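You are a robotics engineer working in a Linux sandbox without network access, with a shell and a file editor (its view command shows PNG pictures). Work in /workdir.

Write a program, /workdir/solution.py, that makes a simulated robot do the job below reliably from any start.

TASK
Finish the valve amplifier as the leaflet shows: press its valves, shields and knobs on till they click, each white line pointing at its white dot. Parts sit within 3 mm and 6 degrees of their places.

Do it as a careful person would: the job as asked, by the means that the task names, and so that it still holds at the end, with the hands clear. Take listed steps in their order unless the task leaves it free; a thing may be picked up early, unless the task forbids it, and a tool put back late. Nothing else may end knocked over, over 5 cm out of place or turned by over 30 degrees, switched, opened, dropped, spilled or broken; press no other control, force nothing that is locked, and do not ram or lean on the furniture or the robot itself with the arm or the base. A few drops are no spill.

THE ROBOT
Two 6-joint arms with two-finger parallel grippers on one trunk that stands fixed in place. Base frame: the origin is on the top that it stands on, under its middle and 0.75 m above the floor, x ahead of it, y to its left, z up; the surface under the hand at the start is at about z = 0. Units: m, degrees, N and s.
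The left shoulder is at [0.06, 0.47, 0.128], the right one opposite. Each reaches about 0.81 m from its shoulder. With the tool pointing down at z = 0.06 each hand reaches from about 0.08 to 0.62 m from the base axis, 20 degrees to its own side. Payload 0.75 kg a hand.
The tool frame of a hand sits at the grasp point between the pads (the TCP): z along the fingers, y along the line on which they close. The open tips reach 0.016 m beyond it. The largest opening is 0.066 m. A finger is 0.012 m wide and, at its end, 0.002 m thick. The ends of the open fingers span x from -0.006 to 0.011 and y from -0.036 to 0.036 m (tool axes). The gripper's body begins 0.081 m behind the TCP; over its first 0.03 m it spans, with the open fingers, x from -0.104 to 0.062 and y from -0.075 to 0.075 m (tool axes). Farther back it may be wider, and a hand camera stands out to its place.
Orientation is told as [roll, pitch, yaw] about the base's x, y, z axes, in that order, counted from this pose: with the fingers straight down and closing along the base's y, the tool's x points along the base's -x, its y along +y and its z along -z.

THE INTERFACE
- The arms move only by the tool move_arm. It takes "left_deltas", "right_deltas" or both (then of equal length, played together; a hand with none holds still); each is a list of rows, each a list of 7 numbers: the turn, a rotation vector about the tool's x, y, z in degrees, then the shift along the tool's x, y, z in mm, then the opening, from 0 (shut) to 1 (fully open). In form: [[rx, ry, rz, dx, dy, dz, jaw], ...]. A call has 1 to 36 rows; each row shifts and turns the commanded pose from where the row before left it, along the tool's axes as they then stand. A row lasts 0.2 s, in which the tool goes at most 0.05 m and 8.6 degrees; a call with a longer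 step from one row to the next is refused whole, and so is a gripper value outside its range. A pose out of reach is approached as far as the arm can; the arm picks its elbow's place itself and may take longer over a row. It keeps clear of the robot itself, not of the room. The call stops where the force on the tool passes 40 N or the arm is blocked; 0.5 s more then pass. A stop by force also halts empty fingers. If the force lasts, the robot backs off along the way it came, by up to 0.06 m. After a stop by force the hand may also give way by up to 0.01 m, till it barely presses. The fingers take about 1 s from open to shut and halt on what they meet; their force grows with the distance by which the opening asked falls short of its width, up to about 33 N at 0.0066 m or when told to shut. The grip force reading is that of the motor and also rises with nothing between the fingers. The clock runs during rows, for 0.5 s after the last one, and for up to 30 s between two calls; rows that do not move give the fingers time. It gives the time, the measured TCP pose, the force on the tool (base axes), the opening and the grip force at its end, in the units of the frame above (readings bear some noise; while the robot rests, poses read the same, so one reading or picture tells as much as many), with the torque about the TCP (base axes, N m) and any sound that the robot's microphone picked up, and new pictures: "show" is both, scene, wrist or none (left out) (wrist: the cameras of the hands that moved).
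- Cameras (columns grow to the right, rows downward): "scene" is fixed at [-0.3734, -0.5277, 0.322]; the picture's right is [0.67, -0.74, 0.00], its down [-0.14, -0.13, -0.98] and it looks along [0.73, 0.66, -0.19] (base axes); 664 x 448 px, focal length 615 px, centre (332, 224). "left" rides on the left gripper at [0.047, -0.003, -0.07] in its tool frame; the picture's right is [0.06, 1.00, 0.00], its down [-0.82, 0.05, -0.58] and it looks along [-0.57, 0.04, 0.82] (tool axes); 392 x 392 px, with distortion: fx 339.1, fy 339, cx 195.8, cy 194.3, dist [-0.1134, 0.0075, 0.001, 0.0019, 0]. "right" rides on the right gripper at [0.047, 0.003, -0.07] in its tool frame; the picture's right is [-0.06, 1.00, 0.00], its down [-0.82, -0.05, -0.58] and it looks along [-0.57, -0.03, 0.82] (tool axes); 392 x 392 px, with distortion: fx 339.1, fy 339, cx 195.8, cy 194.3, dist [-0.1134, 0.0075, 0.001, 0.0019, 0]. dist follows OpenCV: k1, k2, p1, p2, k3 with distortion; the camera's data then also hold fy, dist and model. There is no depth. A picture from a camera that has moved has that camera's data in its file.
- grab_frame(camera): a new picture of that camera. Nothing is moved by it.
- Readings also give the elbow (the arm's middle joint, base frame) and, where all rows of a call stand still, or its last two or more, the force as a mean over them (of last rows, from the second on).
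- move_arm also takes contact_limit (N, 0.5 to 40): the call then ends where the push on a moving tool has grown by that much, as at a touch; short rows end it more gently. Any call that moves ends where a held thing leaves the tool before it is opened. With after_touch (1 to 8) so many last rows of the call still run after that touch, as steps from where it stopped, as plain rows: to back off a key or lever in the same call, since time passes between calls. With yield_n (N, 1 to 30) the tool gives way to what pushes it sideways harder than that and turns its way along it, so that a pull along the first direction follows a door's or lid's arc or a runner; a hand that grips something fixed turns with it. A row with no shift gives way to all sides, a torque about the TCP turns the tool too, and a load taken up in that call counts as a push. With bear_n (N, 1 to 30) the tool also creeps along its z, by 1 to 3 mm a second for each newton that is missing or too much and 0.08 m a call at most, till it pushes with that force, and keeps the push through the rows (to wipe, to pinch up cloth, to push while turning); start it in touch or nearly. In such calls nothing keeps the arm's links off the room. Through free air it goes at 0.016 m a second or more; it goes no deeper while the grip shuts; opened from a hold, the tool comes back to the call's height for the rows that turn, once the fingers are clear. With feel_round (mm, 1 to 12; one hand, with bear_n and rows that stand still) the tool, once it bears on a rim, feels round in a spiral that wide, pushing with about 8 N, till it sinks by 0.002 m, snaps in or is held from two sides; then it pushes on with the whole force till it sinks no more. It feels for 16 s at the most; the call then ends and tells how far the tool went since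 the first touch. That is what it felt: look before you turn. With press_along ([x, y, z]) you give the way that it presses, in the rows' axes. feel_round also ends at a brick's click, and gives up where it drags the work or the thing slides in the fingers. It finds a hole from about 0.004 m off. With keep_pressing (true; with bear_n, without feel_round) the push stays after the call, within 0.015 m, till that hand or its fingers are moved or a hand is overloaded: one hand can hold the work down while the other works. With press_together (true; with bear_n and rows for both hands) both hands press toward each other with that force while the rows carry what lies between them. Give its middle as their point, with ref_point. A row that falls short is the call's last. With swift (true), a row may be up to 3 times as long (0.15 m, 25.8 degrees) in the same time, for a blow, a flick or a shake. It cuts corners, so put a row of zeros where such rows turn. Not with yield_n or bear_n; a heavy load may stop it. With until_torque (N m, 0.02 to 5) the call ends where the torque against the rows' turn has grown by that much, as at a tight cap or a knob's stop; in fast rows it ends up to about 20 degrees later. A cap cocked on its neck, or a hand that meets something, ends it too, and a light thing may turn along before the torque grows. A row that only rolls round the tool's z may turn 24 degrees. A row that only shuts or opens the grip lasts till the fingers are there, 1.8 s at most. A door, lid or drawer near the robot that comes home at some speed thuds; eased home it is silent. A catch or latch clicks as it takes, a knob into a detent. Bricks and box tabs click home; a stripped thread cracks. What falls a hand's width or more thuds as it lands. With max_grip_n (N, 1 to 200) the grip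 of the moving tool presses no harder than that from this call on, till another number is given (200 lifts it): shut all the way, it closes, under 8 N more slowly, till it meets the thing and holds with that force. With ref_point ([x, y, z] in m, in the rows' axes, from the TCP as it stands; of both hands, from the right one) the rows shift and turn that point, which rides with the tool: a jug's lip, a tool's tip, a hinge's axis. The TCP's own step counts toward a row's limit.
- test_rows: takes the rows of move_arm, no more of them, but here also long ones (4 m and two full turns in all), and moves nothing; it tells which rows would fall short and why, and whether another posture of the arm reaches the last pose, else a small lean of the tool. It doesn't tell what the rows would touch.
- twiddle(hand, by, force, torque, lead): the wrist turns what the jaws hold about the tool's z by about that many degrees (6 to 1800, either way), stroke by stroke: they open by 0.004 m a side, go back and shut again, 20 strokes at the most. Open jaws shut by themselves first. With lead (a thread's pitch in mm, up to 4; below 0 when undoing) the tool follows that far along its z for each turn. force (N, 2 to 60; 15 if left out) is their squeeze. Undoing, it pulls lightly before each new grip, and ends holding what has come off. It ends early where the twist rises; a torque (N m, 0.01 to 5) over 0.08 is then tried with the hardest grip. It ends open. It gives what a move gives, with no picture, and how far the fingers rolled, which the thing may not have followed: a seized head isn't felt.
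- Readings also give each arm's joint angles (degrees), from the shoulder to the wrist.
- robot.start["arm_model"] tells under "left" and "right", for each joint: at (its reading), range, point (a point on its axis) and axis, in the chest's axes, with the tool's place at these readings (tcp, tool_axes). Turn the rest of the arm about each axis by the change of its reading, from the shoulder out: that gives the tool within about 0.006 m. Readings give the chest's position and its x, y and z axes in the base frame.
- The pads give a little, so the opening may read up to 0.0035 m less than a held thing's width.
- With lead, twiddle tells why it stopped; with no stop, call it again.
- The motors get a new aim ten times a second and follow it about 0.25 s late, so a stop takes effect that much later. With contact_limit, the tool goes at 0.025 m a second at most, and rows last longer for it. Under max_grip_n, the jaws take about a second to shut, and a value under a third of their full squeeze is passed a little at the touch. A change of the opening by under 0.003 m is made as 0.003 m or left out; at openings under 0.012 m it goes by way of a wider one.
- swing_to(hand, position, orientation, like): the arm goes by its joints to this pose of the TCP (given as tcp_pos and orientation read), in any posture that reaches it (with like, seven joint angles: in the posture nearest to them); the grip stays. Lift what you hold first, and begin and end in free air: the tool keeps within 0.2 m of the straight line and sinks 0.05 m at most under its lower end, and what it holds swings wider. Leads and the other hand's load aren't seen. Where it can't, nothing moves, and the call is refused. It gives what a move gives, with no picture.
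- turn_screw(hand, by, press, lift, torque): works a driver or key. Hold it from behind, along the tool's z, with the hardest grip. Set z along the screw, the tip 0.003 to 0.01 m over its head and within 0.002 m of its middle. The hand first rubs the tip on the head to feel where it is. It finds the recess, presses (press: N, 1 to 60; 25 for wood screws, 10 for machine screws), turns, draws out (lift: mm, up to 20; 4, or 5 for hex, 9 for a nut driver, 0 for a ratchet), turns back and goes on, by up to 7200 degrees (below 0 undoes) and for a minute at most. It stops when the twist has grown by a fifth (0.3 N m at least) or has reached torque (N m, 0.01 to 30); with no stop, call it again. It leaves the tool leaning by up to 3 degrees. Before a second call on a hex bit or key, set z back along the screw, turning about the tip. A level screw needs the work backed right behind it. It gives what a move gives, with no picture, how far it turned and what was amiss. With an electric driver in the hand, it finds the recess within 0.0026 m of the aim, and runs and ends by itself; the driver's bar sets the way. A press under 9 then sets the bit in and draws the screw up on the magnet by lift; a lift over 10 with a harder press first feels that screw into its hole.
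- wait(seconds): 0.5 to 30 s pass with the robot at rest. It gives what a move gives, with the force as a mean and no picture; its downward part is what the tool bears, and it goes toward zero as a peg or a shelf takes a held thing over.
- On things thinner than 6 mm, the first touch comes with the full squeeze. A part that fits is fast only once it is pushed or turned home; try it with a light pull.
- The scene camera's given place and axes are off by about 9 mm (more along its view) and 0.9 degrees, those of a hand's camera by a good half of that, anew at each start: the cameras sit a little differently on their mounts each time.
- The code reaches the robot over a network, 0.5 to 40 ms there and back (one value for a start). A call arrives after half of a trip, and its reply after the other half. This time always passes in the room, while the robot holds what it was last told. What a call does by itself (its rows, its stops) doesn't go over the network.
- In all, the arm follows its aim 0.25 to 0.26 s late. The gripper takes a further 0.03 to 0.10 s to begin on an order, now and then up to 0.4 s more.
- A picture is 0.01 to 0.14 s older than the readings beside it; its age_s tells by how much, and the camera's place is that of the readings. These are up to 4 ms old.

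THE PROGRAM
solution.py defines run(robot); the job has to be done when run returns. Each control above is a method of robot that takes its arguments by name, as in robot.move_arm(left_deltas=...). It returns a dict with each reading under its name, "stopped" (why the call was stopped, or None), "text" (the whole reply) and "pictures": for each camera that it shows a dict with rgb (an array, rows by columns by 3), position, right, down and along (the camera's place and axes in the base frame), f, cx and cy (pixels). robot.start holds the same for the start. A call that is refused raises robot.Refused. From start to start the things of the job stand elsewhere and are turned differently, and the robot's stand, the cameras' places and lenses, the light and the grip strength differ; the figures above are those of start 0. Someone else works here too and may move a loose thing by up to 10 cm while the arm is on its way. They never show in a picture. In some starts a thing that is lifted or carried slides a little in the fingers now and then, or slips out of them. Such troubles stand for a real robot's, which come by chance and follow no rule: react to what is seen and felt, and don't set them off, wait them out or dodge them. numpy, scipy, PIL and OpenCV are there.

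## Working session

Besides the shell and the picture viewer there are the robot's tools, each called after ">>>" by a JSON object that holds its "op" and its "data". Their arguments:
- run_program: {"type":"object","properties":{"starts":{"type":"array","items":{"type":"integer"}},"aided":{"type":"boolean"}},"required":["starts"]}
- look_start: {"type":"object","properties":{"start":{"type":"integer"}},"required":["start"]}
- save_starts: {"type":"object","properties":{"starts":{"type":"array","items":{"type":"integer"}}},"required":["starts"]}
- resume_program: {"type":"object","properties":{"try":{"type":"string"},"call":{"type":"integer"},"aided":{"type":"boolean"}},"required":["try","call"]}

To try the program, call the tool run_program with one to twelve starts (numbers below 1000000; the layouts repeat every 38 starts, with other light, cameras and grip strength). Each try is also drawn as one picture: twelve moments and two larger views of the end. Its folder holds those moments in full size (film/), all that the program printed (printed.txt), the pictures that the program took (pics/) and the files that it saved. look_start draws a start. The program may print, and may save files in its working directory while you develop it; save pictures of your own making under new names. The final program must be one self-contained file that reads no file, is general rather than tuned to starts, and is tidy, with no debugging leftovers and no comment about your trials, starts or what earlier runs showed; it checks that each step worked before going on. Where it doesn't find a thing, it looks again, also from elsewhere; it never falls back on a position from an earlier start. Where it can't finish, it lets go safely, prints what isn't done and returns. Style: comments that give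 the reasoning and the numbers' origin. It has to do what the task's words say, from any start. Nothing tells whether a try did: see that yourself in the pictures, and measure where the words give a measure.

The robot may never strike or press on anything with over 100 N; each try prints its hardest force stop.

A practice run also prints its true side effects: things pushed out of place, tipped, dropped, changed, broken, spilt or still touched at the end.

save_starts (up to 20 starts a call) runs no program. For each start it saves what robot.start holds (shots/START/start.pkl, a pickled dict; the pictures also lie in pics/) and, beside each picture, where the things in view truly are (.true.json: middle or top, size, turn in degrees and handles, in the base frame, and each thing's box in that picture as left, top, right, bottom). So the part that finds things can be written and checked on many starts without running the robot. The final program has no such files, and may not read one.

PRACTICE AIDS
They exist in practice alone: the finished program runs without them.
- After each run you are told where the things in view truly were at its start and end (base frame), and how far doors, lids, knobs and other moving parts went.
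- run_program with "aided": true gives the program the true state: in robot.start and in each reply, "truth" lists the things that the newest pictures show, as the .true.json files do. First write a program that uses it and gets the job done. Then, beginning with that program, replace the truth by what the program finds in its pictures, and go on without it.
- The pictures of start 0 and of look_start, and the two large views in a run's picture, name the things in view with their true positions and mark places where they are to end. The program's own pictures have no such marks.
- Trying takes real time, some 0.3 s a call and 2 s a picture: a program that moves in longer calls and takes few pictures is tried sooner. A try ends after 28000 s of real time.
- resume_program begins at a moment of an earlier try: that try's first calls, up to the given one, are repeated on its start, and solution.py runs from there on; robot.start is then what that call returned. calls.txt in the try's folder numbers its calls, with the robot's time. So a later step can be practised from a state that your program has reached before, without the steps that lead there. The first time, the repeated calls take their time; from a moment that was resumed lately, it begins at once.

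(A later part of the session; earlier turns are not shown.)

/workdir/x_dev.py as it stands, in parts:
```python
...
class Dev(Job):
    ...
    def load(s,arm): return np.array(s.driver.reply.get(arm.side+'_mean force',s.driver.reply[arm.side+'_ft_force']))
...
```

>>> {"op": "run_program", "data": {"starts": [37,39,40,46,48,52,55,59,63,64,65,66], "aided": true}}

```text
start 37: the program ran to its end; ended at 1845 s after 902 calls; force stops 0; side effects: none; picture: runs/038_start37/film.png
truly, at the start (base frame, m): valve amplifier middle [0.337, 0.037, 0.051], turned -91.0 degrees; short valve middle [0.26, 0.296, 0.045], turned -90.0 degrees; short valve middle [0.26, 0.234, 0.045], turned -90.0 degrees; tall valve middle [0.33, 0.296, 0.058], turned -90.0 degrees; tall valve middle [0.441, 0.244, 0.015], turned -179.0 degrees; valve shield middle [0.345, -0.128, 0.046], turned -90.0 degrees; valve shield middle [0.372, -0.21, 0.027], turned 67.0 degrees; pointer knob middle [0.24, -0.122, 0.017], turned -90.0 degrees; pointer knob middle [0.26, -0.165, 0.017], turned -13.0 degrees; pointer knob middle [0.241, -0.214, 0.017], turned 92.0 degrees; valve board middle [0.295, 0.265, 0.012], turned -90.0 degrees; knob board middle [0.295, -0.162, 0.004], turned -90.0 degrees; amplifier leaflet middle [0.573, 0.076, 0.133], turned -94.0 degrees; red plug middle [0.262, -0.291, 0.007], turned 90.0 degrees; red plug middle [0.262, -0.333, 0.007], turned 90.0 degrees; red patch lead middle [0.392, -0.312, 0.003]
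truly, at the end (base frame, m): valve amplifier middle [0.337, 0.037, 0.051], turned -91.0 degrees; tall valve middle [0.334, 0.011, 0.099], turned -90.0 degrees; tall valve middle [0.333, -0.038, 0.099], turned -91.0 degrees; valve shield middle [0.335, 0.062, 0.088], turned 179.0 degrees; valve shield middle [0.336, 0.112, 0.088], turned -104.0 degrees; pointer knob middle [0.276, -0.024, 0.061], turned -92.0 degrees; pointer knob middle [0.278, 0.1, 0.061], turned -91.0 degrees; pointer knob middle [0.277, 0.038, 0.061], turned -91.0 degrees; synthesizer tune knob middle [0.358, -0.496, 0.064], turned to 135.0 degrees (shut 0.0, open 270.0); synthesizer speed knob middle [0.358, -0.552, 0.064], turned to 135.0 degrees (shut 0.0, open 270.0); synthesizer decay knob middle [0.358, -0.608, 0.064], turned to 135.0 degrees (shut 0.0, open 270.0); patch synthesizer middle [0.302, -0.58, 0.029], turned -90.0 degrees; green plug middle [0.262, -0.416, 0.007], turned 90.0 degrees; orange t-shirt middle [0.384, 0.519, 0.034], its own corners (two of the hem, then the upper outer ends) [[0.464, 0.523, 0.001], [0.393, 0.511, 0.001], [0.331, 0.614, 0.001], [0.438, 0.458, 0.001]], the middle of its top edge [0.304, 0.531, 0.01], 17% lying open; green plug middle [0.262, -0.374, 0.007], turned 90.0 degrees; synthesizer level knob middle [0.358, -0.664, 0.064], turned to 135.0 degrees (shut 0.0, open 270.0)
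truly, parts that move: synthesizer tune knob turns from 0 (shut) to 270 (open) degrees: 135 at the start, 135 to 135 on the way, 135 at the end; synthesizer speed knob turns from 0 (shut) to 270 (open) degrees: 135 at the start, 135 to 135 on the way, 135 at the end; synthesizer decay knob turns from 0 (shut) to 270 (open) degrees: 135 at the start, 135 to 135 on the way, 135 at the end; synthesizer level knob turns from 0 (shut) to 270 (open) degrees: 135 at the start, 135 to 135 on the way, 135 at the end
Setback: a knob is not where it was.
END fitted 9 cpu 193 MB 381

start 39: the program ran to its end; ended at 2666 s after 1316 calls; force stops 0; side effects: none; picture: runs/038_start39/film.png
truly, at the start (base frame, m): valve amplifier middle [0.305, 0.05, 0.051], turned -90.0 degrees; short valve middle [0.218, 0.381, 0.015], turned 97.0 degrees; short valve middle [0.279, 0.188, 0.015], turned -82.0 degrees; tall valve middle [0.33, 0.296, 0.058], turned -90.0 degrees; tall valve middle [0.345, 0.18, 0.049], turned 75.0 degrees; valve shield middle [0.373, -0.127, 0.026], turned 3.0 degrees; valve shield middle [0.319, -0.218, 0.027], turned 65.0 degrees; pointer knob middle [0.232, -0.122, 0.017], turned -92.0 degrees; pointer knob middle [0.285, -0.084, 0.011], turned 177.0 degrees; pointer knob middle [0.207, -0.188, 0.017], turned -43.0 degrees; valve board middle [0.295, 0.265, 0.012], turned -90.0 degrees; knob board middle [0.286, -0.163, 0.004], turned -92.0 degrees; amplifier leaflet middle [0.574, 0.167, 0.133], turned -87.0 degrees; red plug middle [0.262, -0.291, 0.007], turned 90.0 degrees; red plug middle [0.262, -0.333, 0.007], turned 90.0 degrees; red patch lead middle [0.392, -0.312, 0.003]
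truly, at the end (base frame, m): valve amplifier middle [0.305, 0.05, 0.051], turned -90.0 degrees; short valve middle [0.303, 0.075, 0.086], turned -90.0 degrees; short valve middle [0.303, 0.125, 0.086], turned -90.0 degrees; tall valve middle [0.303, 0.024, 0.099], turned -90.0 degrees; tall valve middle [0.303, -0.025, 0.099], turned -90.0 degrees; valve shield middle [0.303, 0.125, 0.088], turned 166.0 degrees; valve shield middle [0.303, 0.075, 0.088], turned -148.0 degrees; pointer knob middle [0.245, 0.05, 0.061], turned -90.0 degrees; pointer knob middle [0.245, -0.012, 0.061], turned -89.0 degrees; pointer knob middle [0.245, 0.112, 0.061], turned -90.0 degrees; synthesizer tune knob middle [0.358, -0.496, 0.064], turned to 135.0 degrees (shut 0.0, open 270.0); synthesizer speed knob middle [0.358, -0.552, 0.064], turned to 135.0 degrees (shut 0.0, open 270.0); synthesizer decay knob middle [0.358, -0.608, 0.064], turned to 135.0 degrees (shut 0.0, open 270.0); patch synthesizer middle [0.302, -0.58, 0.029], turned -90.0 degrees; orange t-shirt middle [0.384, 0.519, 0.034], its own corners (two of the hem, then the upper outer ends) [[0.464, 0.523, 0.001], [0.393, 0.511, 0.001], [0.331, 0.614, 0.001], [0.438, 0.458, 0.001]], the middle of its top edge [0.304, 0.531, 0.01], 17% lying open; green plug middle [0.262, -0.416, 0.007], turned 90.0 degrees
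truly, parts that move: synthesizer tune knob turns from 0 (shut) to 270 (open) degrees: 135 at the start, 135 to 135 on the way, 135 at the end; synthesizer speed knob turns from 0 (shut) to 270 (open) degrees: 135 at the start, 135 to 135 on the way, 135 at the end; synthesizer decay knob turns from 0 (shut) to 270 (open) degrees: 135 at the start, 135 to 135 on the way, 135 at the end
Setback: a short valve is not where it was.
END fitted 9 cpu 364 MB 401

start 40: the program ran to its end; ended at 2879 s after 1363 calls; force stops 0; side effects: none; picture: runs/038_start40/film.png
truly, at the start (base frame, m): valve amplifier middle [0.313, 0.022, 0.051], turned -180.0 degrees; short valve middle [0.242, 0.382, 0.015], turned 179.0 degrees; short valve middle [0.255, 0.185, 0.02], turned -49.0 degrees; tall valve middle [0.471, 0.342, 0.015], turned 5.0 degrees; tall valve middle [0.366, 0.129, 0.015], turned 90.0 degrees; valve shield middle [0.345, -0.128, 0.046], turned -90.0 degrees; valve shield middle [0.323, -0.192, 0.027], turned 87.0 degrees; pointer knob middle [0.198, -0.164, 0.011], turned -89.0 degrees; pointer knob middle [0.283, -0.146, 0.017], turned 170.0 degrees; pointer knob middle [0.262, -0.198, 0.017], turned 89.0 degrees; knob board middle [0.295, -0.162, 0.004], turned -90.0 degrees; valve board middle [0.295, 0.265, 0.012], turned -90.0 degrees; red plug middle [0.262, -0.291, 0.007], turned 90.0 degrees; red patch lead middle [0.392, -0.312, 0.003]; red plug middle [0.262, -0.333, 0.007], turned 90.0 degrees; amplifier leaflet middle [0.578, 0.03, 0.133], turned -84.0 degrees
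truly, at the end (base frame, m): valve amplifier middle [0.313, 0.022, 0.051], turned -180.0 degrees; tall valve middle [0.287, 0.023, 0.099], turned -179.0 degrees; tall valve middle [0.238, 0.023, 0.099], turned -179.0 degrees; valve shield middle [0.338, 0.024, 0.088], turned 91.0 degrees; valve shield middle [0.388, 0.024, 0.088], turned -76.0 degrees; pointer knob middle [0.251, 0.081, 0.061], turned 180.0 degrees; pointer knob middle [0.313, 0.082, 0.061], turned -179.0 degrees; pointer knob middle [0.375, 0.082, 0.061], turned -180.0 degrees; synthesizer tune knob middle [0.358, -0.496, 0.064], turned to 135.0 degrees (shut 0.0, open 270.0); synthesizer speed knob middle [0.358, -0.552, 0.064], turned to 135.0 degrees (shut 0.0, open 270.0); synthesizer decay knob middle [0.358, -0.608, 0.064], turned to 135.0 degrees (shut 0.0, open 270.0); patch synthesizer middle [0.302, -0.58, 0.029], turned -90.0 degrees; green plug middle [0.262, -0.416, 0.007], turned 90.0 degrees; orange t-shirt middle [0.384, 0.519, 0.034], its own corners (two of the hem, then the upper outer ends) [[0.464, 0.523, 0.001], [0.393, 0.511, 0.001], [0.331, 0.614, 0.001], [0.438, 0.458, 0.001]], the middle of its top edge [0.304, 0.531, 0.01], 17% lying open; green plug middle [0.262, -0.374, 0.007], turned 90.0 degrees; synthesizer level knob middle [0.358, -0.664, 0.064], turned to 135.0 degrees (shut 0.0, open 270.0)
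truly, parts that move: synthesizer tune knob turns from 0 (shut) to 270 (open) degrees: 135 at the start, 135 to 135 on the way, 135 at the end; synthesizer speed knob turns from 0 (shut) to 270 (open) degrees: 135 at the start, 135 to 135 on the way, 135 at the end; synthesizer decay knob turns from 0 (shut) to 270 (open) degrees: 135 at the start, 135 to 135 on the way, 135 at the end; window handle turns from 0 (shut) to 90 (open) degrees: 0 at the start, 0 to 0 on the way, 0 at the end; synthesizer level knob turns from 0 (shut) to 270 (open) degrees: 135 at the start, 135 to 135 on the way, 135 at the end
Setback: a short valve is not where it was.
END fitted 9 cpu 404 MB 376

start 46: the program ran to its end; ended at 3798 s after 1724 calls; force stops 0; side effects: none; picture: runs/038_start46/film.png
truly, at the start (base frame, m): valve amplifier middle [0.305, 0.15, 0.051], turned -90.0 degrees; short valve middle [0.204, 0.403, 0.015], turned 172.0 degrees; short valve middle [0.285, 0.286, 0.038], turned 165.0 degrees; tall valve middle [0.329, 0.531, 0.015], turned -92.0 degrees; tall valve middle [0.379, 0.29, 0.015], turned -65.0 degrees; valve shield middle [0.388, -0.051, 0.024], turned 60.0 degrees; valve shield middle [0.343, -0.109, 0.046], turned -93.0 degrees; pointer knob middle [0.242, -0.03, 0.017], turned -93.0 degrees; pointer knob middle [0.293, 0.015, 0.011], turned -12.0 degrees; pointer knob middle [0.247, -0.075, 0.017], turned 5.0 degrees; knob board middle [0.295, -0.073, 0.004], turned -93.0 degrees; red plug middle [0.262, -0.191, 0.007], turned 90.0 degrees; valve board middle [0.295, 0.365, 0.012], turned -90.0 degrees; red patch lead middle [0.391, -0.212, 0.003]; amplifier leaflet middle [0.574, 0.14, 0.133], turned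 -89.0 degrees; green patch lead middle [0.391, -0.295, 0.003]
truly, at the end (base frame, m): valve amplifier middle [0.305, 0.15, 0.051], turned -90.0 degrees; tall valve middle [0.303, 0.124, 0.099], turned -89.0 degrees; tall valve middle [0.303, 0.075, 0.099], turned -87.0 degrees; valve shield middle [0.303, 0.225, 0.088], turned 137.0 degrees; valve shield middle [0.303, 0.175, 0.088], turned -137.0 degrees; pointer knob middle [0.245, 0.15, 0.061], turned -91.0 degrees; pointer knob middle [0.245, 0.088, 0.061], turned -90.0 degrees; pointer knob middle [0.245, 0.212, 0.061], turned -91.0 degrees; synthesizer speed knob middle [0.358, -0.452, 0.064], turned to 135.0 degrees (shut 0.0, open 270.0); synthesizer decay knob middle [0.358, -0.508, 0.064], turned to 135.0 degrees (shut 0.0, open 270.0); synthesizer tune knob middle [0.358, -0.396, 0.064], turned to 135.0 degrees (shut 0.0, open 270.0); synthesizer level knob middle [0.358, -0.564, 0.064], turned to 135.0 degrees (shut 0.0, open 270.0); patch synthesizer middle [0.302, -0.48, 0.029], turned -90.0 degrees; valve board middle [0.294, 0.366, 0.012], turned -90.0 degrees; orange t-shirt middle [0.386, 0.616, 0.029], its own corners (two of the hem, then the upper outer ends) [[0.464, 0.623, 0.001], [0.393, 0.611, 0.001], [0.331, 0.714, 0.001], [0.439, 0.557, 0.001]], the middle of its top edge [0.303, 0.63, 0.009], 18% lying open; green plug middle [0.262, -0.316, 0.007], turned 90.0 degrees
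truly, parts that move: synthesizer tune knob turns from 0 (shut) to 270 (open) degrees: 135 at the start, 135 to 135 on the way, 135 at the end; synthesizer speed knob turns from 0 (shut) to 270 (open) degrees: 135 at the start, 135 to 135 on the way, 135 at the end; synthesizer decay knob turns from 0 (shut) to 270 (open) degrees: 135 at the start, 135 to 135 on the way, 135 at the end; window handle turns from 0 (shut) to 90 (open) degrees: 0 at the start, 0 to 0 on the way, 0 at the end; synthesizer level knob turns from 0 (shut) to 270 (open) degrees: 135 at the start, 135 to 135 on the way, 135 at the end
Setback: a knob is not where it was.
Setback: no knob is to be seen.
END fitted 9 cpu 501 MB 411

start 48: the program ran to its end; ended at 2483 s after 1245 calls; force stops 0; side effects: none; picture: runs/038_start48/film.png
truly, at the start (base frame, m): valve amplifier middle [0.305, 0.05, 0.051], turned -90.0 degrees; short valve middle [0.268, 0.299, 0.045], turned -91.0 degrees; short valve middle [0.266, 0.237, 0.045], turned -91.0 degrees; tall valve middle [0.343, 0.345, 0.015], turned -102.0 degrees; tall valve middle [0.326, 0.187, 0.015], turned -94.0 degrees; valve shield middle [0.353, -0.118, 0.026], turned 165.0 degrees; valve shield middle [0.351, -0.229, 0.026], turned -22.0 degrees; pointer knob middle [0.218, -0.121, 0.017], turned -50.0 degrees; pointer knob middle [0.283, -0.147, 0.017], turned -173.0 degrees; pointer knob middle [0.232, -0.191, 0.017], turned -115.0 degrees; knob board middle [0.288, -0.171, 0.004], turned -81.0 degrees; red plug middle [0.262, -0.291, 0.007], turned 90.0 degrees; valve board middle [0.302, 0.267, 0.012], turned -91.0 degrees; red patch lead middle [0.392, -0.312, 0.003]; red plug middle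 [0.262, -0.333, 0.007], turned 90.0 degrees; amplifier leaflet middle [0.564, 0.125, 0.133], turned -86.0 degrees
truly, at the end (base frame, m): valve amplifier middle [0.305, 0.05, 0.051], turned -90.0 degrees; short valve middle [0.303, 0.125, 0.086], turned -88.0 degrees; tall valve middle [0.303, 0.024, 0.099], turned -89.0 degrees; tall valve middle [0.303, -0.025, 0.099], turned -86.0 degrees; valve shield middle [0.303, 0.075, 0.088], turned -166.0 degrees; valve shield middle [0.303, 0.125, 0.088], turned -32.0 degrees; pointer knob middle [0.245, 0.05, 0.061], turned -91.0 degrees; pointer knob middle [0.245, 0.112, 0.061], turned -89.0 degrees; pointer knob middle [0.245, -0.012, 0.061], turned -90.0 degrees; synthesizer tune knob middle [0.358, -0.496, 0.064], turned to 135.0 degrees (shut 0.0, open 270.0); synthesizer speed knob middle [0.358, -0.552, 0.064], turned to 135.0 degrees (shut 0.0, open 270.0); synthesizer decay knob middle [0.358, -0.608, 0.064], turned to 135.0 degrees (shut 0.0, open 270.0); orange t-shirt middle [0.384, 0.519, 0.034], its own corners (two of the hem, then the upper outer ends) [[0.464, 0.523, 0.001], [0.393, 0.511, 0.001], [0.331, 0.614, 0.001], [0.438, 0.458, 0.001]], the middle of its top edge [0.304, 0.531, 0.01], 17% lying open; patch synthesizer middle [0.302, -0.58, 0.029], turned -90.0 degrees; green plug middle [0.262, -0.416, 0.007], turned 90.0 degrees; green plug middle [0.262, -0.374, 0.007], turned 90.0 degrees
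truly, parts that move: synthesizer tune knob turns from 0 (shut) to 270 (open) degrees: 135 at the start, 135 to 135 on the way, 135 at the end; synthesizer speed knob turns from 0 (shut) to 270 (open) degrees: 135 at the start, 135 to 135 on the way, 135 at the end; synthesizer decay knob turns from 0 (shut) to 270 (open) degrees: 135 at the start, 135 to 135 on the way, 135 at the end
Setback: a knob has slid so that it can't be brought to its place.
Setback: a knob has slid so that it can't be brought to its place.
Setback: a knob has slid so that it can't be brought to its place.
END fitted 9 cpu 334 MB 399

start 52: the program ran to its end; ended at 1841 s after 909 calls; force stops 0; side effects: none; picture: runs/038_start52/film.png
truly, at the start (base frame, m): valve amplifier middle [0.305, 0.05, 0.051], turned -90.0 degrees; short valve middle [0.232, 0.359, 0.015], turned 106.0 degrees; short valve middle [0.248, 0.18, 0.015], turned -102.0 degrees; tall valve middle [0.33, 0.296, 0.058], turned -90.0 degrees; tall valve middle [0.33, 0.234, 0.058], turned -90.0 degrees; valve shield middle [0.345, -0.128, 0.046], turned -90.0 degrees; valve shield middle [0.469, -0.243, 0.019], turned 162.0 degrees; pointer knob middle [0.257, -0.107, 0.017], turned -29.0 degrees; pointer knob middle [0.302, -0.086, 0.013], turned 79.0 degrees; pointer knob middle [0.246, -0.158, 0.017], turned -11.0 degrees; valve board middle [0.295, 0.265, 0.012], turned -90.0 degrees; amplifier leaflet middle [0.542, 0.157, 0.133], turned -98.0 degrees; knob board middle [0.295, -0.162, 0.004], turned -90.0 degrees; red plug middle [0.262, -0.291, 0.007], turned 90.0 degrees; red plug middle [0.262, -0.333, 0.007], turned 90.0 degrees; red patch lead middle [0.391, -0.312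, 0.003]
truly, at the end (base frame, m): valve amplifier middle [0.305, 0.05, 0.051], turned -90.0 degrees; short valve middle [0.303, 0.125, 0.086], turned -90.0 degrees; short valve middle [0.303, 0.075, 0.086], turned -89.0 degrees; tall valve middle [0.303, 0.024, 0.099], turned -89.0 degrees; tall valve middle [0.303, -0.025, 0.099], turned -91.0 degrees; valve shield middle [0.303, 0.075, 0.088], turned -174.0 degrees; valve shield middle [0.303, 0.125, 0.088], turned 102.0 degrees; pointer knob middle [0.245, 0.112, 0.061], turned -90.0 degrees; pointer knob middle [0.245, -0.012, 0.061], turned -90.0 degrees; pointer knob middle [0.245, 0.05, 0.061], turned -90.0 degrees; synthesizer tune knob middle [0.358, -0.496, 0.064], turned to 135.0 degrees (shut 0.0, open 270.0); synthesizer speed knob middle [0.358, -0.552, 0.064], turned to 135.0 degrees (shut 0.0, open 270.0); synthesizer decay knob middle [0.358, -0.608, 0.064], turned to 135.0 degrees (shut 0.0, open 270.0); patch synthesizer middle [0.302, -0.58, 0.029], turned -90.0 degrees; orange t-shirt middle [0.385, 0.519, 0.034], its own corners (two of the hem, then the upper outer ends) [[0.464, 0.523, 0.001], [0.394, 0.511, 0.001], [0.331, 0.614, 0.001], [0.438, 0.457, 0.001]], the middle of its top edge [0.304, 0.531, 0.01], 17% lying open; green plug middle [0.262, -0.416, 0.007], turned 90.0 degrees
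truly, parts that move: synthesizer tune knob turns from 0 (shut) to 270 (open) degrees: 135 at the start, 135 to 135 on the way, 135 at the end; synthesizer speed knob turns from 0 (shut) to 270 (open) degrees: 135 at the start, 135 to 135 on the way, 135 at the end; synthesizer decay knob turns from 0 (shut) to 270 (open) degrees: 135 at the start, 135 to 135 on the way, 135 at the end
END fitted 9 cpu 200 MB 387

start 55: the program ran to its end; ended at 2251 s after 1123 calls; force stops 0; side effects: none; picture: runs/038_start55/film.png
truly, at the start (base frame, m): valve amplifier middle [0.305, 0.05, 0.051], turned -90.0 degrees; short valve middle [0.26, 0.296, 0.045], turned -90.0 degrees; short valve middle [0.158, 0.233, 0.015], turned 26.0 degrees; tall valve middle [0.478, 0.293, 0.015], turned -3.0 degrees; tall valve middle [0.318, 0.182, 0.015], turned -101.0 degrees; valve shield middle [0.306, -0.102, 0.026], turned 163.0 degrees; valve shield middle [0.346, -0.233, 0.025], turned -25.0 degrees; pointer knob middle [0.224, -0.099, 0.017], turned 42.0 degrees; pointer knob middle [0.283, -0.162, 0.017], turned -90.0 degrees; pointer knob middle [0.223, -0.192, 0.017], turned 13.0 degrees; knob board middle [0.295, -0.162, 0.004], turned -90.0 degrees; valve board middle [0.295, 0.265, 0.012], turned -90.0 degrees; amplifier leaflet middle [0.579, -0.018, 0.133], turned -97.0 degrees; red plug middle [0.262, -0.291, 0.007], turned 90.0 degrees; red patch lead middle [0.392, -0.312, 0.003]; red plug middle [0.262, -0.333, 0.007], turned 90.0 degrees
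truly, at the end (base frame, m): valve amplifier middle [0.305, 0.05, 0.051], turned -90.0 degrees; tall valve middle [0.303, 0.024, 0.099], turned -89.0 degrees; tall valve middle [0.303, -0.025, 0.099], turned -90.0 degrees; valve shield middle [0.303, 0.075, 0.088], turned 45.0 degrees; valve shield middle [0.303, 0.125, 0.088], turned -141.0 degrees; pointer knob middle [0.245, 0.112, 0.061], turned -90.0 degrees; pointer knob middle [0.245, -0.012, 0.061], turned -90.0 degrees; pointer knob middle [0.245, 0.05, 0.061], turned -90.0 degrees; synthesizer tune knob middle [0.358, -0.496, 0.064], turned to 135.0 degrees (shut 0.0, open 270.0); synthesizer speed knob middle [0.358, -0.552, 0.064], turned to 135.0 degrees (shut 0.0, open 270.0); synthesizer decay knob middle [0.358, -0.608, 0.064], turned to 135.0 degrees (shut 0.0, open 270.0); patch synthesizer middle [0.302, -0.58, 0.029], turned -90.0 degrees; orange t-shirt middle [0.379, 0.518, 0.031], its own corners (two of the hem, then the upper outer ends) [[0.465, 0.524, 0.002], [0.393, 0.511, 0.001], [0.331, 0.614, 0.001], [0.438, 0.457, 0.001]], the middle of its top edge [0.302, 0.531, 0.009], 18% lying open; green plug middle [0.262, -0.416, 0.007], turned 90.0 degrees; green plug middle [0.262, -0.374, 0.007], turned 90.0 degrees; synthesizer level knob middle [0.358, -0.664, 0.064], turned to 135.0 degrees (shut 0.0, open 270.0)
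truly, parts that move: synthesizer tune knob turns from 0 (shut) to 270 (open) degrees: 135 at the start, 135 to 135 on the way, 135 at the end; synthesizer speed knob turns from 0 (shut) to 270 (open) degrees: 135 at the start, 135 to 135 on the way, 135 at the end; synthesizer decay knob turns from 0 (shut) to 270 (open) degrees: 135 at the start, 135 to 135 on the way, 135 at the end; synthesizer level knob turns from 0 (shut) to 270 (open) degrees: 135 at the start, 135 to 135 on the way, 135 at the end
Setback: a knob has slid so that it can't be brought to its place.
END fitted 9 cpu 283 MB 402

start 59: the program ran to its end; ended at 2365 s after 1160 calls; force stops 0; side effects: none; picture: runs/038_start59/film.png
truly, at the start (base frame, m): valve amplifier middle [0.305, 0.05, 0.051], turned -90.0 degrees; short valve middle [0.24, 0.414, 0.015], turned -79.0 degrees; short valve middle [0.26, 0.234, 0.045], turned -90.0 degrees; tall valve middle [0.341, 0.378, 0.015], turned 0.0 degrees; tall valve middle [0.341, 0.18, 0.049], turned -7.0 degrees; valve shield middle [0.353, -0.08, 0.018], turned 88.0 degrees; valve shield middle [0.279, -0.201, 0.026], turned 135.0 degrees; pointer knob middle [0.216, -0.088, 0.017], turned 89.0 degrees; pointer knob middle [0.269, -0.152, 0.017], turned -99.0 degrees; pointer knob middle [0.22, -0.186, 0.017], turned -99.0 degrees; knob board middle [0.281, -0.154, 0.004], turned -99.0 degrees; valve board middle [0.295, 0.265, 0.012], turned -90.0 degrees; red plug middle [0.262, -0.291, 0.007], turned 90.0 degrees; red patch lead middle [0.391, -0.312, 0.003]; amplifier leaflet middle [0.538, 0.114, 0.133], turned -82.0 degrees; red plug middle [0.262, -0.333, 0.007], turned 90.0 degrees
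truly, at the end (base frame, m): valve amplifier middle [0.305, 0.05, 0.051], turned -90.0 degrees; short valve middle [0.303, 0.125, 0.086], turned -90.0 degrees; tall valve middle [0.303, -0.025, 0.099], turned -89.0 degrees; tall valve middle [0.303, 0.024, 0.099], turned -89.0 degrees; valve shield middle [0.303, 0.125, 0.088], turned -134.0 degrees; valve shield middle [0.303, 0.075, 0.088], turned 3.0 degrees; pointer knob middle [0.245, -0.012, 0.061], turned -90.0 degrees; pointer knob middle [0.245, 0.112, 0.061], turned -91.0 degrees; pointer knob middle [0.245, 0.05, 0.061], turned -90.0 degrees; synthesizer tune knob middle [0.358, -0.496, 0.064], turned to 135.0 degrees (shut 0.0, open 270.0); synthesizer speed knob middle [0.358, -0.552, 0.064], turned to 135.0 degrees (shut 0.0, open 270.0); synthesizer decay knob middle [0.358, -0.608, 0.064], turned to 135.0 degrees (shut 0.0, open 270.0); patch synthesizer middle [0.302, -0.58, 0.029], turned -90.0 degrees; green plug middle [0.262, -0.416, 0.007], turned 90.0 degrees; orange t-shirt middle [0.382, 0.513, 0.028], its own corners (two of the hem, then the upper outer ends) [[0.464, 0.523, 0.002], [0.394, 0.511, 0.001], [0.331, 0.614, 0.001], [0.438, 0.457, 0.001]], the middle of its top edge [0.303, 0.53, 0.009], 18% lying open; green plug middle [0.262, -0.374, 0.007], turned 90.0 degrees
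truly, parts that move: synthesizer tune knob turns from 0 (shut) to 270 (open) degrees: 135 at the start, 135 to 135 on the way, 135 at the end; synthesizer speed knob turns from 0 (shut) to 270 (open) degrees: 135 at the start, 135 to 135 on the way, 135 at the end; synthesizer decay knob turns from 0 (shut) to 270 (open) degrees: 135 at the start, 135 to 135 on the way, 135 at the end
END fitted 9 cpu 319 MB 403

start 63: the program ran to its end; ended at 1431 s after 738 calls; force stops 0; side effects: none; picture: runs/038_start63/film.png
truly, at the start (base frame, m): valve amplifier middle [0.312, 0.071, 0.051], turned 1.0 degrees; short valve middle [0.261, 0.277, 0.045], turned -89.0 degrees; short valve middle [0.262, 0.215, 0.045], turned -89.0 degrees; tall valve middle [0.331, 0.278, 0.058], turned -89.0 degrees; tall valve middle [0.332, 0.216, 0.058], turned -89.0 degrees; valve shield middle [0.428, -0.122, 0.019], turned -5.0 degrees; valve shield middle [0.388, -0.246, 0.018], turned -63.0 degrees; pointer knob middle [0.223, -0.13, 0.017], turned 148.0 degrees; pointer knob middle [0.312, -0.124, 0.017], turned 8.0 degrees; pointer knob middle [0.234, -0.201, 0.017], turned -96.0 degrees; valve board middle [0.296, 0.246, 0.012], turned -89.0 degrees; knob board middle [0.293, -0.167, 0.004], turned -96.0 degrees; amplifier leaflet middle [0.58, 0.087, 0.133], turned -90.0 degrees; red plug middle [0.262, -0.291, 0.007], turned 90.0 degrees; red patch lead middle [0.392, -0.312, 0.003]; orange t-shirt middle [0.384, 0.519, 0.034], its own corners (two of the hem, then the upper outer ends) [[0.464, 0.523, 0.001], [0.393, 0.511, 0.001], [0.331, 0.614, 0.001], [0.438, 0.458, 0.001]], the middle of its top edge [0.304, 0.531, 0.01], 17% lying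 open
truly, at the end (base frame, m): valve amplifier middle [0.312, 0.071, 0.051], turned 1.0 degrees; short valve middle [0.287, 0.068, 0.086], turned 1.0 degrees; short valve middle [0.237, 0.068, 0.086], turned 0.0 degrees; tall valve middle [0.387, 0.069, 0.099], turned 0.0 degrees; tall valve middle [0.338, 0.069, 0.099], turned 1.0 degrees; valve shield middle [0.287, 0.068, 0.088], turned -120.0 degrees; valve shield middle [0.237, 0.068, 0.088], turned 45.0 degrees; pointer knob middle [0.251, 0.01, 0.061], turned 1.0 degrees; pointer knob middle [0.375, 0.011, 0.061], turned 0.0 degrees; pointer knob middle [0.313, 0.011, 0.061], turned 0.0 degrees; synthesizer tune knob middle [0.358, -0.496, 0.064], turned to 135.0 degrees (shut 0.0, open 270.0); synthesizer speed knob middle [0.358, -0.552, 0.064], turned to 135.0 degrees (shut 0.0, open 270.0); synthesizer decay knob middle [0.358, -0.608, 0.064], turned to 135.0 degrees (shut 0.0, open 270.0); patch synthesizer middle [0.302, -0.58, 0.029], turned -90.0 degrees; orange t-shirt middle [0.384, 0.519, 0.034], its own corners (two of the hem, then the upper outer ends) [[0.464, 0.523, 0.001], [0.393, 0.511, 0.001], [0.331, 0.614, 0.001], [0.438, 0.458, 0.001]], the middle of its top edge [0.304, 0.531, 0.01], 17% lying open; green plug middle [0.262, -0.416, 0.007], turned 90.0 degrees
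truly, parts that move: synthesizer tune knob turns from 0 (shut) to 270 (open) degrees: 135 at the start, 135 to 135 on the way, 135 at the end; synthesizer speed knob turns from 0 (shut) to 270 (open) degrees: 135 at the start, 135 to 135 on the way, 135 at the end; synthesizer decay knob turns from 0 (shut) to 270 (open) degrees: 135 at the start, 135 to 135 on the way, 135 at the end
END fitted 9 cpu 141 MB 408

start 64: the program ran to its end; ended at 1595 s after 812 calls; force stops 0; side effects: none; picture: runs/038_start64/film.png
truly, at the start (base frame, m): valve amplifier middle [0.32, 0.02, 0.051], turned -92.0 degrees; short valve middle [0.257, 0.326, 0.015], turned 173.0 degrees; short valve middle [0.263, 0.187, 0.045], turned -86.0 degrees; tall valve middle [0.328, 0.254, 0.058], turned -86.0 degrees; tall valve middle [0.333, 0.192, 0.058], turned -86.0 degrees; valve shield middle [0.453, -0.153, 0.019], turned -179.0 degrees; valve shield middle [0.353, -0.253, 0.027], turned 117.0 degrees; pointer knob middle [0.245, -0.172, 0.017], turned -88.0 degrees; pointer knob middle [0.289, -0.211, 0.017], turned -88.0 degrees; pointer knob middle [0.266, -0.26, 0.017], turned 60.0 degrees; valve board middle [0.296, 0.22, 0.012], turned -86.0 degrees; knob board middle [0.301, -0.211, 0.004], turned -88.0 degrees; amplifier leaflet middle [0.579, 0.01, 0.133], turned -79.0 degrees; red plug middle [0.262, -0.341, 0.007], turned 90.0 degrees; red patch lead middle [0.392, -0.362, 0.003]; orange t-shirt middle [0.384, 0.469, 0.034], its own corners (two of the hem, then the upper outer ends) [[0.464, 0.473, 0.001], [0.393, 0.461, 0.001], [0.331, 0.564, 0.001], [0.438, 0.408, 0.001]], the middle of its top edge [0.304, 0.481, 0.01], 17%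 lying open
truly, at the end (base frame, m): valve amplifier middle [0.32, 0.02, 0.051], turned -92.0 degrees; short valve middle [0.318, 0.045, 0.086], turned -91.0 degrees; short valve middle [0.32, 0.095, 0.086], turned -91.0 degrees; tall valve middle [0.317, -0.006, 0.099], turned -91.0 degrees; tall valve middle [0.315, -0.055, 0.099], turned -93.0 degrees; valve shield middle [0.318, 0.045, 0.088], turned 79.0 degrees; valve shield middle [0.32, 0.095, 0.088], turned 29.0 degrees; pointer knob middle [0.258, -0.04, 0.061], turned -92.0 degrees; pointer knob middle [0.26, 0.022, 0.061], turned -92.0 degrees; pointer knob middle [0.261, 0.084, 0.061], turned -92.0 degrees; synthesizer tune knob middle [0.358, -0.546, 0.064], turned to 135.0 degrees (shut 0.0, open 270.0); synthesizer speed knob middle [0.358, -0.602, 0.064], turned to 135.0 degrees (shut 0.0, open 270.0); orange t-shirt middle [0.383, 0.469, 0.032], its own corners (two of the hem, then the upper outer ends) [[0.464, 0.473, 0.002], [0.393, 0.461, 0.001], [0.331, 0.564, 0.001], [0.438, 0.408, 0.001]], the middle of its top edge [0.303, 0.481, 0.009], 18% lying open; green plug middle [0.262, -0.466, 0.007], turned 90.0 degrees; green plug middle [0.262, -0.424, 0.007], turned 90.0 degrees; red plug middle [0.262, -0.383, 0.007], turned 90.0 degrees
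truly, parts that move: synthesizer tune knob turns from 0 (shut) to 270 (open) degrees: 135 at the start, 135 to 135 on the way, 135 at the end; synthesizer speed knob turns from 0 (shut) to 270 (open) degrees: 135 at the start, 135 to 135 on the way, 135 at the end
END fitted 9 cpu 160 MB 394

start 65: the program ran to its end; ended at 2309 s after 1173 calls; force stops 0; side effects: none; picture: runs/038_start65/film.png
truly, at the start (base frame, m): valve amplifier middle [0.305, -0.05, 0.051], turned -90.0 degrees; short valve middle [0.153, 0.218, 0.015], turned 8.0 degrees; short valve middle [0.268, 0.086, 0.015], turned -91.0 degrees; tall valve middle [0.412, 0.245, 0.015], turned 101.0 degrees; tall valve middle [0.505, 0.137, 0.015], turned 5.0 degrees; valve shield middle [0.328, -0.24, 0.027], turned 162.0 degrees; valve shield middle [0.345, -0.334, 0.026], turned -102.0 degrees; pointer knob middle [0.274, -0.232, 0.017], turned 161.0 degrees; pointer knob middle [0.303, -0.186, 0.013], turned 13.0 degrees; pointer knob middle [0.219, -0.317, 0.017], turned 5.0 degrees; knob board middle [0.292, -0.26, 0.004], turned -93.0 degrees; valve board middle [0.295, 0.165, 0.012], turned -90.0 degrees; red plug middle [0.262, -0.391, 0.007], turned 90.0 degrees; amplifier leaflet middle [0.548, -0.137, 0.133], turned -88.0 degrees; red patch lead middle [0.391, -0.412, 0.003]; red plug middle [0.262, -0.433, 0.007], turned 90.0 degrees
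truly, at the end (base frame, m): valve amplifier middle [0.305, -0.05, 0.051], turned -90.0 degrees; short valve middle [0.303, -0.025, 0.086], turned -90.0 degrees; short valve middle [0.303, 0.025, 0.086], turned -90.0 degrees; tall valve middle [0.303, -0.076, 0.099], turned -91.0 degrees; tall valve middle [0.303, -0.125, 0.099], turned -90.0 degrees; valve shield middle [0.303, -0.025, 0.088], turned 58.0 degrees; valve shield middle [0.303, 0.025, 0.088], turned 91.0 degrees; pointer knob middle [0.245, -0.05, 0.061], turned -90.0 degrees; pointer knob middle [0.245, -0.112, 0.061], turned -91.0 degrees; pointer knob middle [0.245, 0.012, 0.061], turned -89.0 degrees; synthesizer tune knob middle [0.358, -0.596, 0.064], turned to 135.0 degrees (shut 0.0, open 270.0); green plug middle [0.262, -0.474, 0.007], turned 90.0 degrees; orange t-shirt middle [0.385, 0.419, 0.034], its own corners (two of the hem, then the upper outer ends) [[0.464, 0.423, 0.001], [0.394, 0.411, 0.001], [0.331, 0.514, 0.001], [0.438, 0.357, 0.001]], the middle of its top edge [0.304, 0.431, 0.01], 17% lying open; red plug middle [0.262, -0.433, 0.007], turned 90.0 degrees; green plug middle [0.262, -0.516, 0.007], turned 90.0 degrees; red plug middle [0.262, -0.391, 0.007], turned 90.0 degrees
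truly, parts that move: synthesizer tune knob turns from 0 (shut) to 270 (open) degrees: 135 at the start, 135 to 135 on the way, 135 at the end; synthesizer speed knob turns from 0 (shut) to 270 (open) degrees: 135 at the start, 135 to 135 on the way, 135 at the end
END fitted 9 cpu 282 MB 408

start 66: the program ran to its end; ended at 2038 s after 1037 calls; force stops 0; side effects: none; picture: runs/038_start66/film.png
truly, at the start (base frame, m): valve amplifier middle [0.305, 0.05, 0.051], turned -90.0 degrees; short valve middle [0.26, 0.296, 0.045], turned -90.0 degrees; short valve middle [0.195, 0.238, 0.015], turned -173.0 degrees; tall valve middle [0.33, 0.296, 0.058], turned -90.0 degrees; tall valve middle [0.323, 0.185, 0.015], turned 87.0 degrees; valve shield middle [0.367, -0.127, 0.026], turned -119.0 degrees; valve shield middle [0.358, -0.209, 0.026], turned -61.0 degrees; pointer knob middle [0.242, -0.12, 0.017], turned 172.0 degrees; pointer knob middle [0.294, -0.072, 0.011], turned -172.0 degrees; pointer knob middle [0.275, -0.176, 0.017], turned -173.0 degrees; valve board middle [0.295, 0.265, 0.012], turned -90.0 degrees; knob board middle [0.308, -0.162, 0.004], turned -77.0 degrees; amplifier leaflet middle [0.553, 0.064, 0.133], turned -93.0 degrees; red plug middle [0.262, -0.291, 0.007], turned 90.0 degrees; red patch lead middle [0.392, -0.312, 0.003]; red plug middle [0.262, -0.333, 0.007], turned 90.0 degrees
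truly, at the end (base frame, m): valve amplifier middle [0.305, 0.05, 0.051], turned -90.0 degrees; short valve middle [0.303, 0.125, 0.086], turned -90.0 degrees; short valve middle [0.303, 0.075, 0.086], turned -90.0 degrees; tall valve middle [0.303, 0.024, 0.099], turned -90.0 degrees; tall valve middle [0.303, -0.025, 0.099], turned -89.0 degrees; valve shield middle [0.303, 0.125, 0.088], turned 59.0 degrees; valve shield middle [0.303, 0.075, 0.088], turned -111.0 degrees; pointer knob middle [0.245, 0.112, 0.061], turned -90.0 degrees; pointer knob middle [0.245, -0.012, 0.061], turned -90.0 degrees; pointer knob middle [0.245, 0.05, 0.061], turned -90.0 degrees; synthesizer tune knob middle [0.358, -0.496, 0.064], turned to 135.0 degrees (shut 0.0, open 270.0); synthesizer speed knob middle [0.358, -0.552, 0.064], turned to 135.0 degrees (shut 0.0, open 270.0); synthesizer decay knob middle [0.358, -0.608, 0.064], turned to 135.0 degrees (shut 0.0, open 270.0); patch synthesizer middle [0.302, -0.58, 0.029], turned -90.0 degrees; orange t-shirt middle [0.384, 0.519, 0.034], its own corners (two of the hem, then the upper outer ends) [[0.464, 0.523, 0.001], [0.393, 0.511, 0.001], [0.331, 0.614, 0.001], [0.438, 0.458, 0.001]], the middle of its top edge [0.304, 0.531, 0.01], 17% lying open; green plug middle [0.262, -0.416, 0.007], turned 90.0 degrees
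truly, parts that move: synthesizer speed knob turns from 0 (shut) to 270 (open) degrees: 135 at the start, 135 to 135 on the way, 135 at the end; synthesizer tune knob turns from 0 (shut) to 270 (open) degrees: 135 at the start, 135 to 135 on the way, 135 at the end; synthesizer decay knob turns from 0 (shut) to 270 (open) degrees: 135 at the start, 135 to 135 on the way, 135 at the end
END fitted 9 cpu 244 MB 390
```

```bash
cd /workdir; rm -rf src_038; cp -r src src_038; python3 an.py 38 | cut -c1-260
```

```text
== start 37 moves 11 slid 0
1364 158    pre-0.32
1364 158 SETBACK a knob is not where it was
1845 233 END 0 sync [0.25 0.75 1.  ] [1.49 0.8  1.  ]
== start 39 moves 19 slid 0
 412  59 plan short valve left c19.3 r2.6 h4 b11 p89 roll112 g4.1 > LIE [151. 234.  15.] cpu 73
 734  94 examine short valve [218. 384.  18.] n 4 q-0.27 f158  e82.9,13.7,2.6 t13/92 GONE
 734  94 SETBACK a short valve is not where it was
 955 135 plan short valve left c79.5 r-2.9 h5 b13 p-94 roll150 g-0.5 > LIE [174. 251.  15.] cpu 172
2666 316 END 0 sync [0.2  0.74 1.  ] [1.  0.8 1. ]
== start 40 moves 19 slid 5
 774 105 examine short valve [151. 308.  16.] n 5 q0.00 f377  e-31.0,-60.4,1.2 t90/92 GONE
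 774 105 SETBACK a short valve is not where it was
1278 179 plan tall valve left c19.5 r1.5 h74 b13 p88 roll14 g2.0 > LIE [168. 215.  15.] cpu 223
1575 213 plan tall valve left c19.5 r1.4 h77 b13 p88 roll0 g1.9 > LIE [429. 331.  15.] cpu 296
2605 321 plan knob right c17.3 r3.8 h12 b9 p89 roll344 g4.7 > LIE [ 177. -203.   12.] cpu 385
2879 351 END 0 sync [0.24 0.75 1.  ] [1.21 0.8  1.  ]
== start 46 moves 17 slid 1
 613  88 plan short valve left c16.5 r4.3 h4 b7 p97 roll270 g4.3 > LIE [418. 460.  15.] cpu 99
2017 237 plan knob right c18.1 r3.0 h10 b13 p90 roll288 g3.0 > LIE [176. -60.  12.] cpu 269
2234 258 plan knob left c0.2 r4.9 h12 b10 p-0 roll214 g5.8 > GOAL [252.  88.  61.] cpu 289
2282 263    pre-0.36
2282 263 SETBACK a knob is not where it was
2447 296 search
2909 370   STOP ['views_of', 'view_of', 'go'] a pose is out of reach [-52. -63. 138.  -1. 110. -76.] True
3358 446 searched ['knob']
3358 446 survey [1, 1, 1]  MISSING cpu 460
3396 452 knob miss -1.2 -1.4/1.10 -0.3/0.69 -0.4/0.86 e-0.0,-0.0,0.0 t0/0 y1.0
3396 452 SETBACK no knob is to be seen
3541 485 search
3645 501 searched []
3798 521 END 0 sync [0.21 0.74 1.  ] [1.17 0.8  1.  ]
== start 48 moves 17 slid 2
 676  90 plan tall valve left c18.0 r2.7 h4 b7 p91 roll346 g3.4 > LIE [167. 325.  15.] cpu 112
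1176 143   RESYNC 4.0 True
1197 147   put e0.0,0.0,0.0 t0/0 y-4.0 CLICKED
1829 205 plan knob right c4.8 r2.9 h12 b11 p-22 roll307 g2.9 > GOAL [241. 113.  61.] cpu 291
1880 209    [L1.0 c0.41 e0.3,-0.5,1.2 t0/1 y-1.0] 8:9.6 3:3.9 SLID[ 0.4  0.  -1.2],10 [L10.5 c0.22 e-0.1,-0.3,1.0 t9/10 y-3.6]
1880 209 SETBACK a knob has slid so that it can't be brought to its place
1942 217 plan knob left c2.5 r4.5 h12 b11 p-26 roll177 g5.1 > GOAL [241. 113.  61.] cpu 299
1958 217   RESYNC 4.1 True
2021 223    [L4.9 c1.05 e-0.2,0.5,0.5 t0/1 y-5.3] [L-0.0 c1.08 e-0.7,0.5,0.5 t0/1 y0.0] 8:11.5 [hover e-0.4,0.9,0.5 t1/1] 8:9.6 3:5.3 SLID[ 0.9  0.  -2.6],21 [L1.5 c0.99 e-0.4,1.7,1.4 t21/18]
2021 223 SETBACK a knob has slid so that it can't be brought to its place
2292 258 plan knob right c0.3 r4.8 h12 b10 p4 roll225 g7.0 > GOAL [241. -11.  61.] cpu 323
2320 261    [L18.2 c1.01 e-0.1,-0.4,0.8 t0/0 y-17.9]
2320 261 SETBACK a knob has slid so that it can't be brought to its place
2484 285 END 0 sync [0.4  0.73 1.  ] [4.11 0.8  1.  ]
== start 52 moves 13 slid 3
 634  84 plan short valve left c25.4 r-0.2 h49 b9 p-63 roll103 g0.9 > UP [259. 234.  45.] cpu 97
1840 208 END 0 sync [0.28 0.73 1.  ] [2.74 0.8  1.  ]
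== start 55 moves 17 slid 1
 942 129 plan tall valve left c19.6 r2.7 h4 b8 p93 roll300 g3.6 > LIE [408. 340.  15.] cpu 157
1984 231 plan knob right c1.1 r4.7 h11 b10 p4 roll224 g6.0 > GOAL [247.  51.  61.] cpu 267
2018 234    [L17.4 c1.13 e-0.3,-0.1,0.3 t0/0 y-17.1]
2018 234 SETBACK a knob has slid so that it can't be brought to its place
2251 269 END 0 sync [0.25 0.72 1.  ] [2.62 0.8  1.  ]
== start 59 moves 17 slid 0
1631 197 plan shield right c24.1 r0.8 h64 b13 p-82 roll297 g1.4 > LIE [ 432. -157.   18.] cpu 257
1690 199   MOVED knob board [-1. -3.  0.] 0.0
2125 244   RESYNC 3.3 True
2365 276 END 0 sync [0.32 0.74 1.  ] [3.33 0.8  1.  ]
== start 63 moves 10 slid 0
1431 173 END 0 sync [0.23 0.73 1.  ] [1.01 0.8  1.  ]
== start 64 moves 11 slid 0
1594 190 END 0 sync [0.19 0.74 1.  ] [1.14 0.8  1.  ]
== start 65 moves 17 slid 1
 429  66 plan short valve left c18.7 r2.9 h4 b7 p-98 roll264 g2.9 > LIE [256. 270.  15.] cpu 73
2044 246 plan knob right c19.7 r1.9 h11 b12 p43 roll276 g5.4 > UP [155. -43.   9.] cpu 270
2236 262   put e0.0,0.0,0.0 t0/0 y8.0 CLICKED
2254 266 knob miss -8.5 -9.2/1.01 -8.5/0.76 -7.7/0.99 e0.0,0.0,0.0 t0/0 y8.0
2309 273 END 0 sync [0.27 0.71 1.  ] [2.3 0.8 1. ]
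== start 66 moves 15 slid 1
 778 106 plan tall valve left c22.7 r3.0 h5 b9 p-96 roll57 g3.5 > LIE [458. 370.  15.] cpu 120
2038 233 END 0 sync [0.24 0.72 1.  ] [2.14 0.8  1.  ]
```

```bash
cd /workdir; awk '$1>=1984 && $1<=2020' runs/038_start55/log.txt | cut -c1-220; echo; awk '$1>=2292 && $1<=2321' runs/038_start48/log.txt | cut -c1-220; echo;  awk '$1>=1100 && $1<=1198' runs/038_start48/log.txt | cut -c1-520; echo; awk '$1>=2170 && $1<=2240' runs/038_start65/log.txt | cut -c1-520; echo; awk '$1>=2234 && $1<=3700' runs/038_start46/log.txt | cut -c1-160 | grep -v " amp "; python3 - <<'E'
import pickle
D=pickle.load(open('runs/038_start46/log.pkl','rb'));last=None
for n,d in enumerate(D['V'],1):
    T=sorted([(round(t['centre'][0]*500)*2,round(t['centre'][1]*500)*2,round(t['centre'][2]*1000),round(t['tilt']/30)) for t in d['truth'] if t['name']=='pointer knob'])
    if n>255 and T!=last and len(T)==3: print(n,d['t'],d['tag'],d['side'],T);last=T
E
```

```text
1984 231 examine knob [ 226. -191.   17.] n 4 q0.28 f133 l0.68 e0.9,-0.2,-0.3 t0/0 y0.1 
1984 231 plan knob right c1.1 r4.7 h11 b10 p4 roll224 g6.0 > GOAL [247.  51.  61.] cpu 267
2010 233    pre0.32 [closed w20.9 e1.1,-0.1,-0.3 t0/0 y0.1]
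2018 234    [L17.4 c1.13 e-0.3,-0.1,0.3 t0/0 y-17.1]
2018 234 SETBACK a knob has slid so that it can't be brought to its place

2292 258 examine knob [ 229. -191.   17.] n 4 q0.31 f138 l0.62 e0.1,-0.1,-0.1 t0/0 y-2.7 
2292 258 plan knob right c0.3 r4.8 h12 b10 p4 roll225 g7.0 > GOAL [241. -11.  61.] cpu 323
2315 260    pre0.26 [closed w20.9 e0.2,0.0,-0.1 t0/0 y-2.7]
2320 261    [L18.2 c1.01 e-0.1,-0.4,0.8 t0/0 y-17.9]
2320 261 SETBACK a knob has slid so that it can't be brought to its place

1102 134    [hover e0.7,0.9,0.6 t0/1] 8:8.6 2:1.9 [down w26.6 e0.9,-0.3,1.0 t0/1 y-149.7]
1103 135   put e1.2,-0.3,-0.0 t0/0 
1107 136 amp [0.19 0.03]
1134 140 examine tall valve [331. 236.  57.] n 4 q0.26 f585 l0.70 e0.1,0.3,-0.7 t0/0 y-0.6 
1134 140 plan tall valve left c0.3 r4.1 h73 b2 p-4 roll178 g4.1 > GOAL [299. -24.  99.] cpu 197
1165 142    pre0.22 [closed w26.9 e0.6,0.2,-0.7 t0/1 y-0.6]
1176 143   RESYNC 4.0 True
1196 146    [L-3.5 c0.96 e0.4,-0.9,-1.2 t0/1 y-0.1] [L0.2 c0.97 e0.6,-0.1,-0.3 t0/1 y-4.1] 8:0.4 [L0.3 c0.90 e0.5,-0.9,-0.8 t0/1 y-3.7] F14:15 F18:20 <snap> F22:22 d[-0.1  0.8 -1.6] [pressed w26.9 e0.4,-0.1,-1.5 t0/0 y-3.5]
1197 147   put e0.0,0.0,0.0 t0/0 y-4.0 CLICKED

2204 258    pre0.33 [closed w20.7 e-0.0,-1.0,0.2 t0/0 y0.6]
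2235 261    [L-8.4 c0.40 e0.1,0.0,-0.0 t0/0 y0.0] 8:8.8 2:4.2 SLID[ 0.2  0.  -1.8],14 [L-24.5 c0.46 e0.5,-0.3,0.8 t14/13 y4.0] F14:6 F18:11 F22:14 <snap> F26:13 d[-2.  -2.  -5.4] [pressed w20.4 e-0.6,-1.5,0.4 t15/0 y-15.6]
2236 262   put e0.0,0.0,0.0 t0/0 y8.0 CLICKED

2234 258 examine knob [417. 375.   8.] n 4 q0.26 f93 l0.58 e-0.7,-0.0,-0.8 t0/0 y1.6 
2234 258 plan knob left c0.2 r4.9 h12 b10 p-0 roll214 g5.8 > GOAL [252.  88.  61.] cpu 289
2282 263 examine knob [426. 374.  -4.] n 4 q-0.31 f3  e-21.7,-57.7,-12.5 t144/0 y59.7 GONE
2282 263    pre-0.36
2282 263 SETBACK a knob is not where it was
2447 296 search
2582 316 examine knob [446. 432.   6.] n 8 q0.21 f5  e-1.1,0.1,-3.4 t165/0 y49.4 GONE
2729 342 examine knob [501.  33.  30.] n 8 q0.13 f26  e248.9,-116.8,-31.3 t87/0 y142.7 GONE
2909 370   STOP ['views_of', 'view_of', 'go'] a pose is out of reach [-52. -63. 138.  -1. 110. -76.] True
3118 404 examine knob [382.  66.  69.] n 8 q0.10 f1  e130.1,-84.0,7.7 t41/0 y-147.4 GONE
3358 446 searched ['knob']
3358 446 survey [1, 1, 1]  MISSING cpu 460
3374 449 knob miss -1.0 -1.0/1.14 -0.5/0.69 -0.9/0.86 e-0.0,-0.0,0.0 t0/0 y1.0
3396 452 knob miss -1.2 -1.4/1.10 -0.3/0.69 -0.4/0.86 e-0.0,-0.0,0.0 t0/0 y1.0
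3396 452 SETBACK no knob is to be seen
3541 485 search
3645 501 examine knob [447. 432.   8.] n 4 q0.20 f31 l0.37 e-0.7,0.8,-1.1 t0/0 y1.4 
3645 501 searched []
3645 501 survey [1, 1, 1] kno0:0.20  cpu 492
3661 504 knob miss -0.6 -0.6/1.02 -0.4/0.66 -0.7/0.99 e-0.0,-0.0,0.0 t0/0 y1.0
3676 507 knob miss -0.1 0.3/1.02 -0.8/0.58 -0.8/0.91 e-0.0,-0.0,0.0 t0/0 y1.0
3700 511 examine knob [447. 432.   9.] n 4 q0.26 f71 l0.57 e-0.7,0.5,-0.2 t0/0 y1.9 
3700 511 plan knob left c0.2 r5.1 h12 b10 p1 roll59 g5.2 > GOAL [252.  88.  61.] cpu 497
256 2221.9 examine left [(244, 150, 61, 0), (244, 212, 61, 0), (412, 374, 9, 0)]
259 2256.3 pre left [(244, 150, 61, 0), (244, 212, 61, 0), (440, 432, 9, 0)]
514 3748.7 line left [(244, 88, 86, 0), (244, 150, 61, 0), (244, 212, 61, 0)]
515 3759.7 line left [(244, 88, 64, 0), (244, 150, 61, 0), (244, 212, 61, 0)]
516 3765.1 pressed left [(244, 88, 61, 0), (244, 150, 61, 0), (244, 212, 61, 0)]
```

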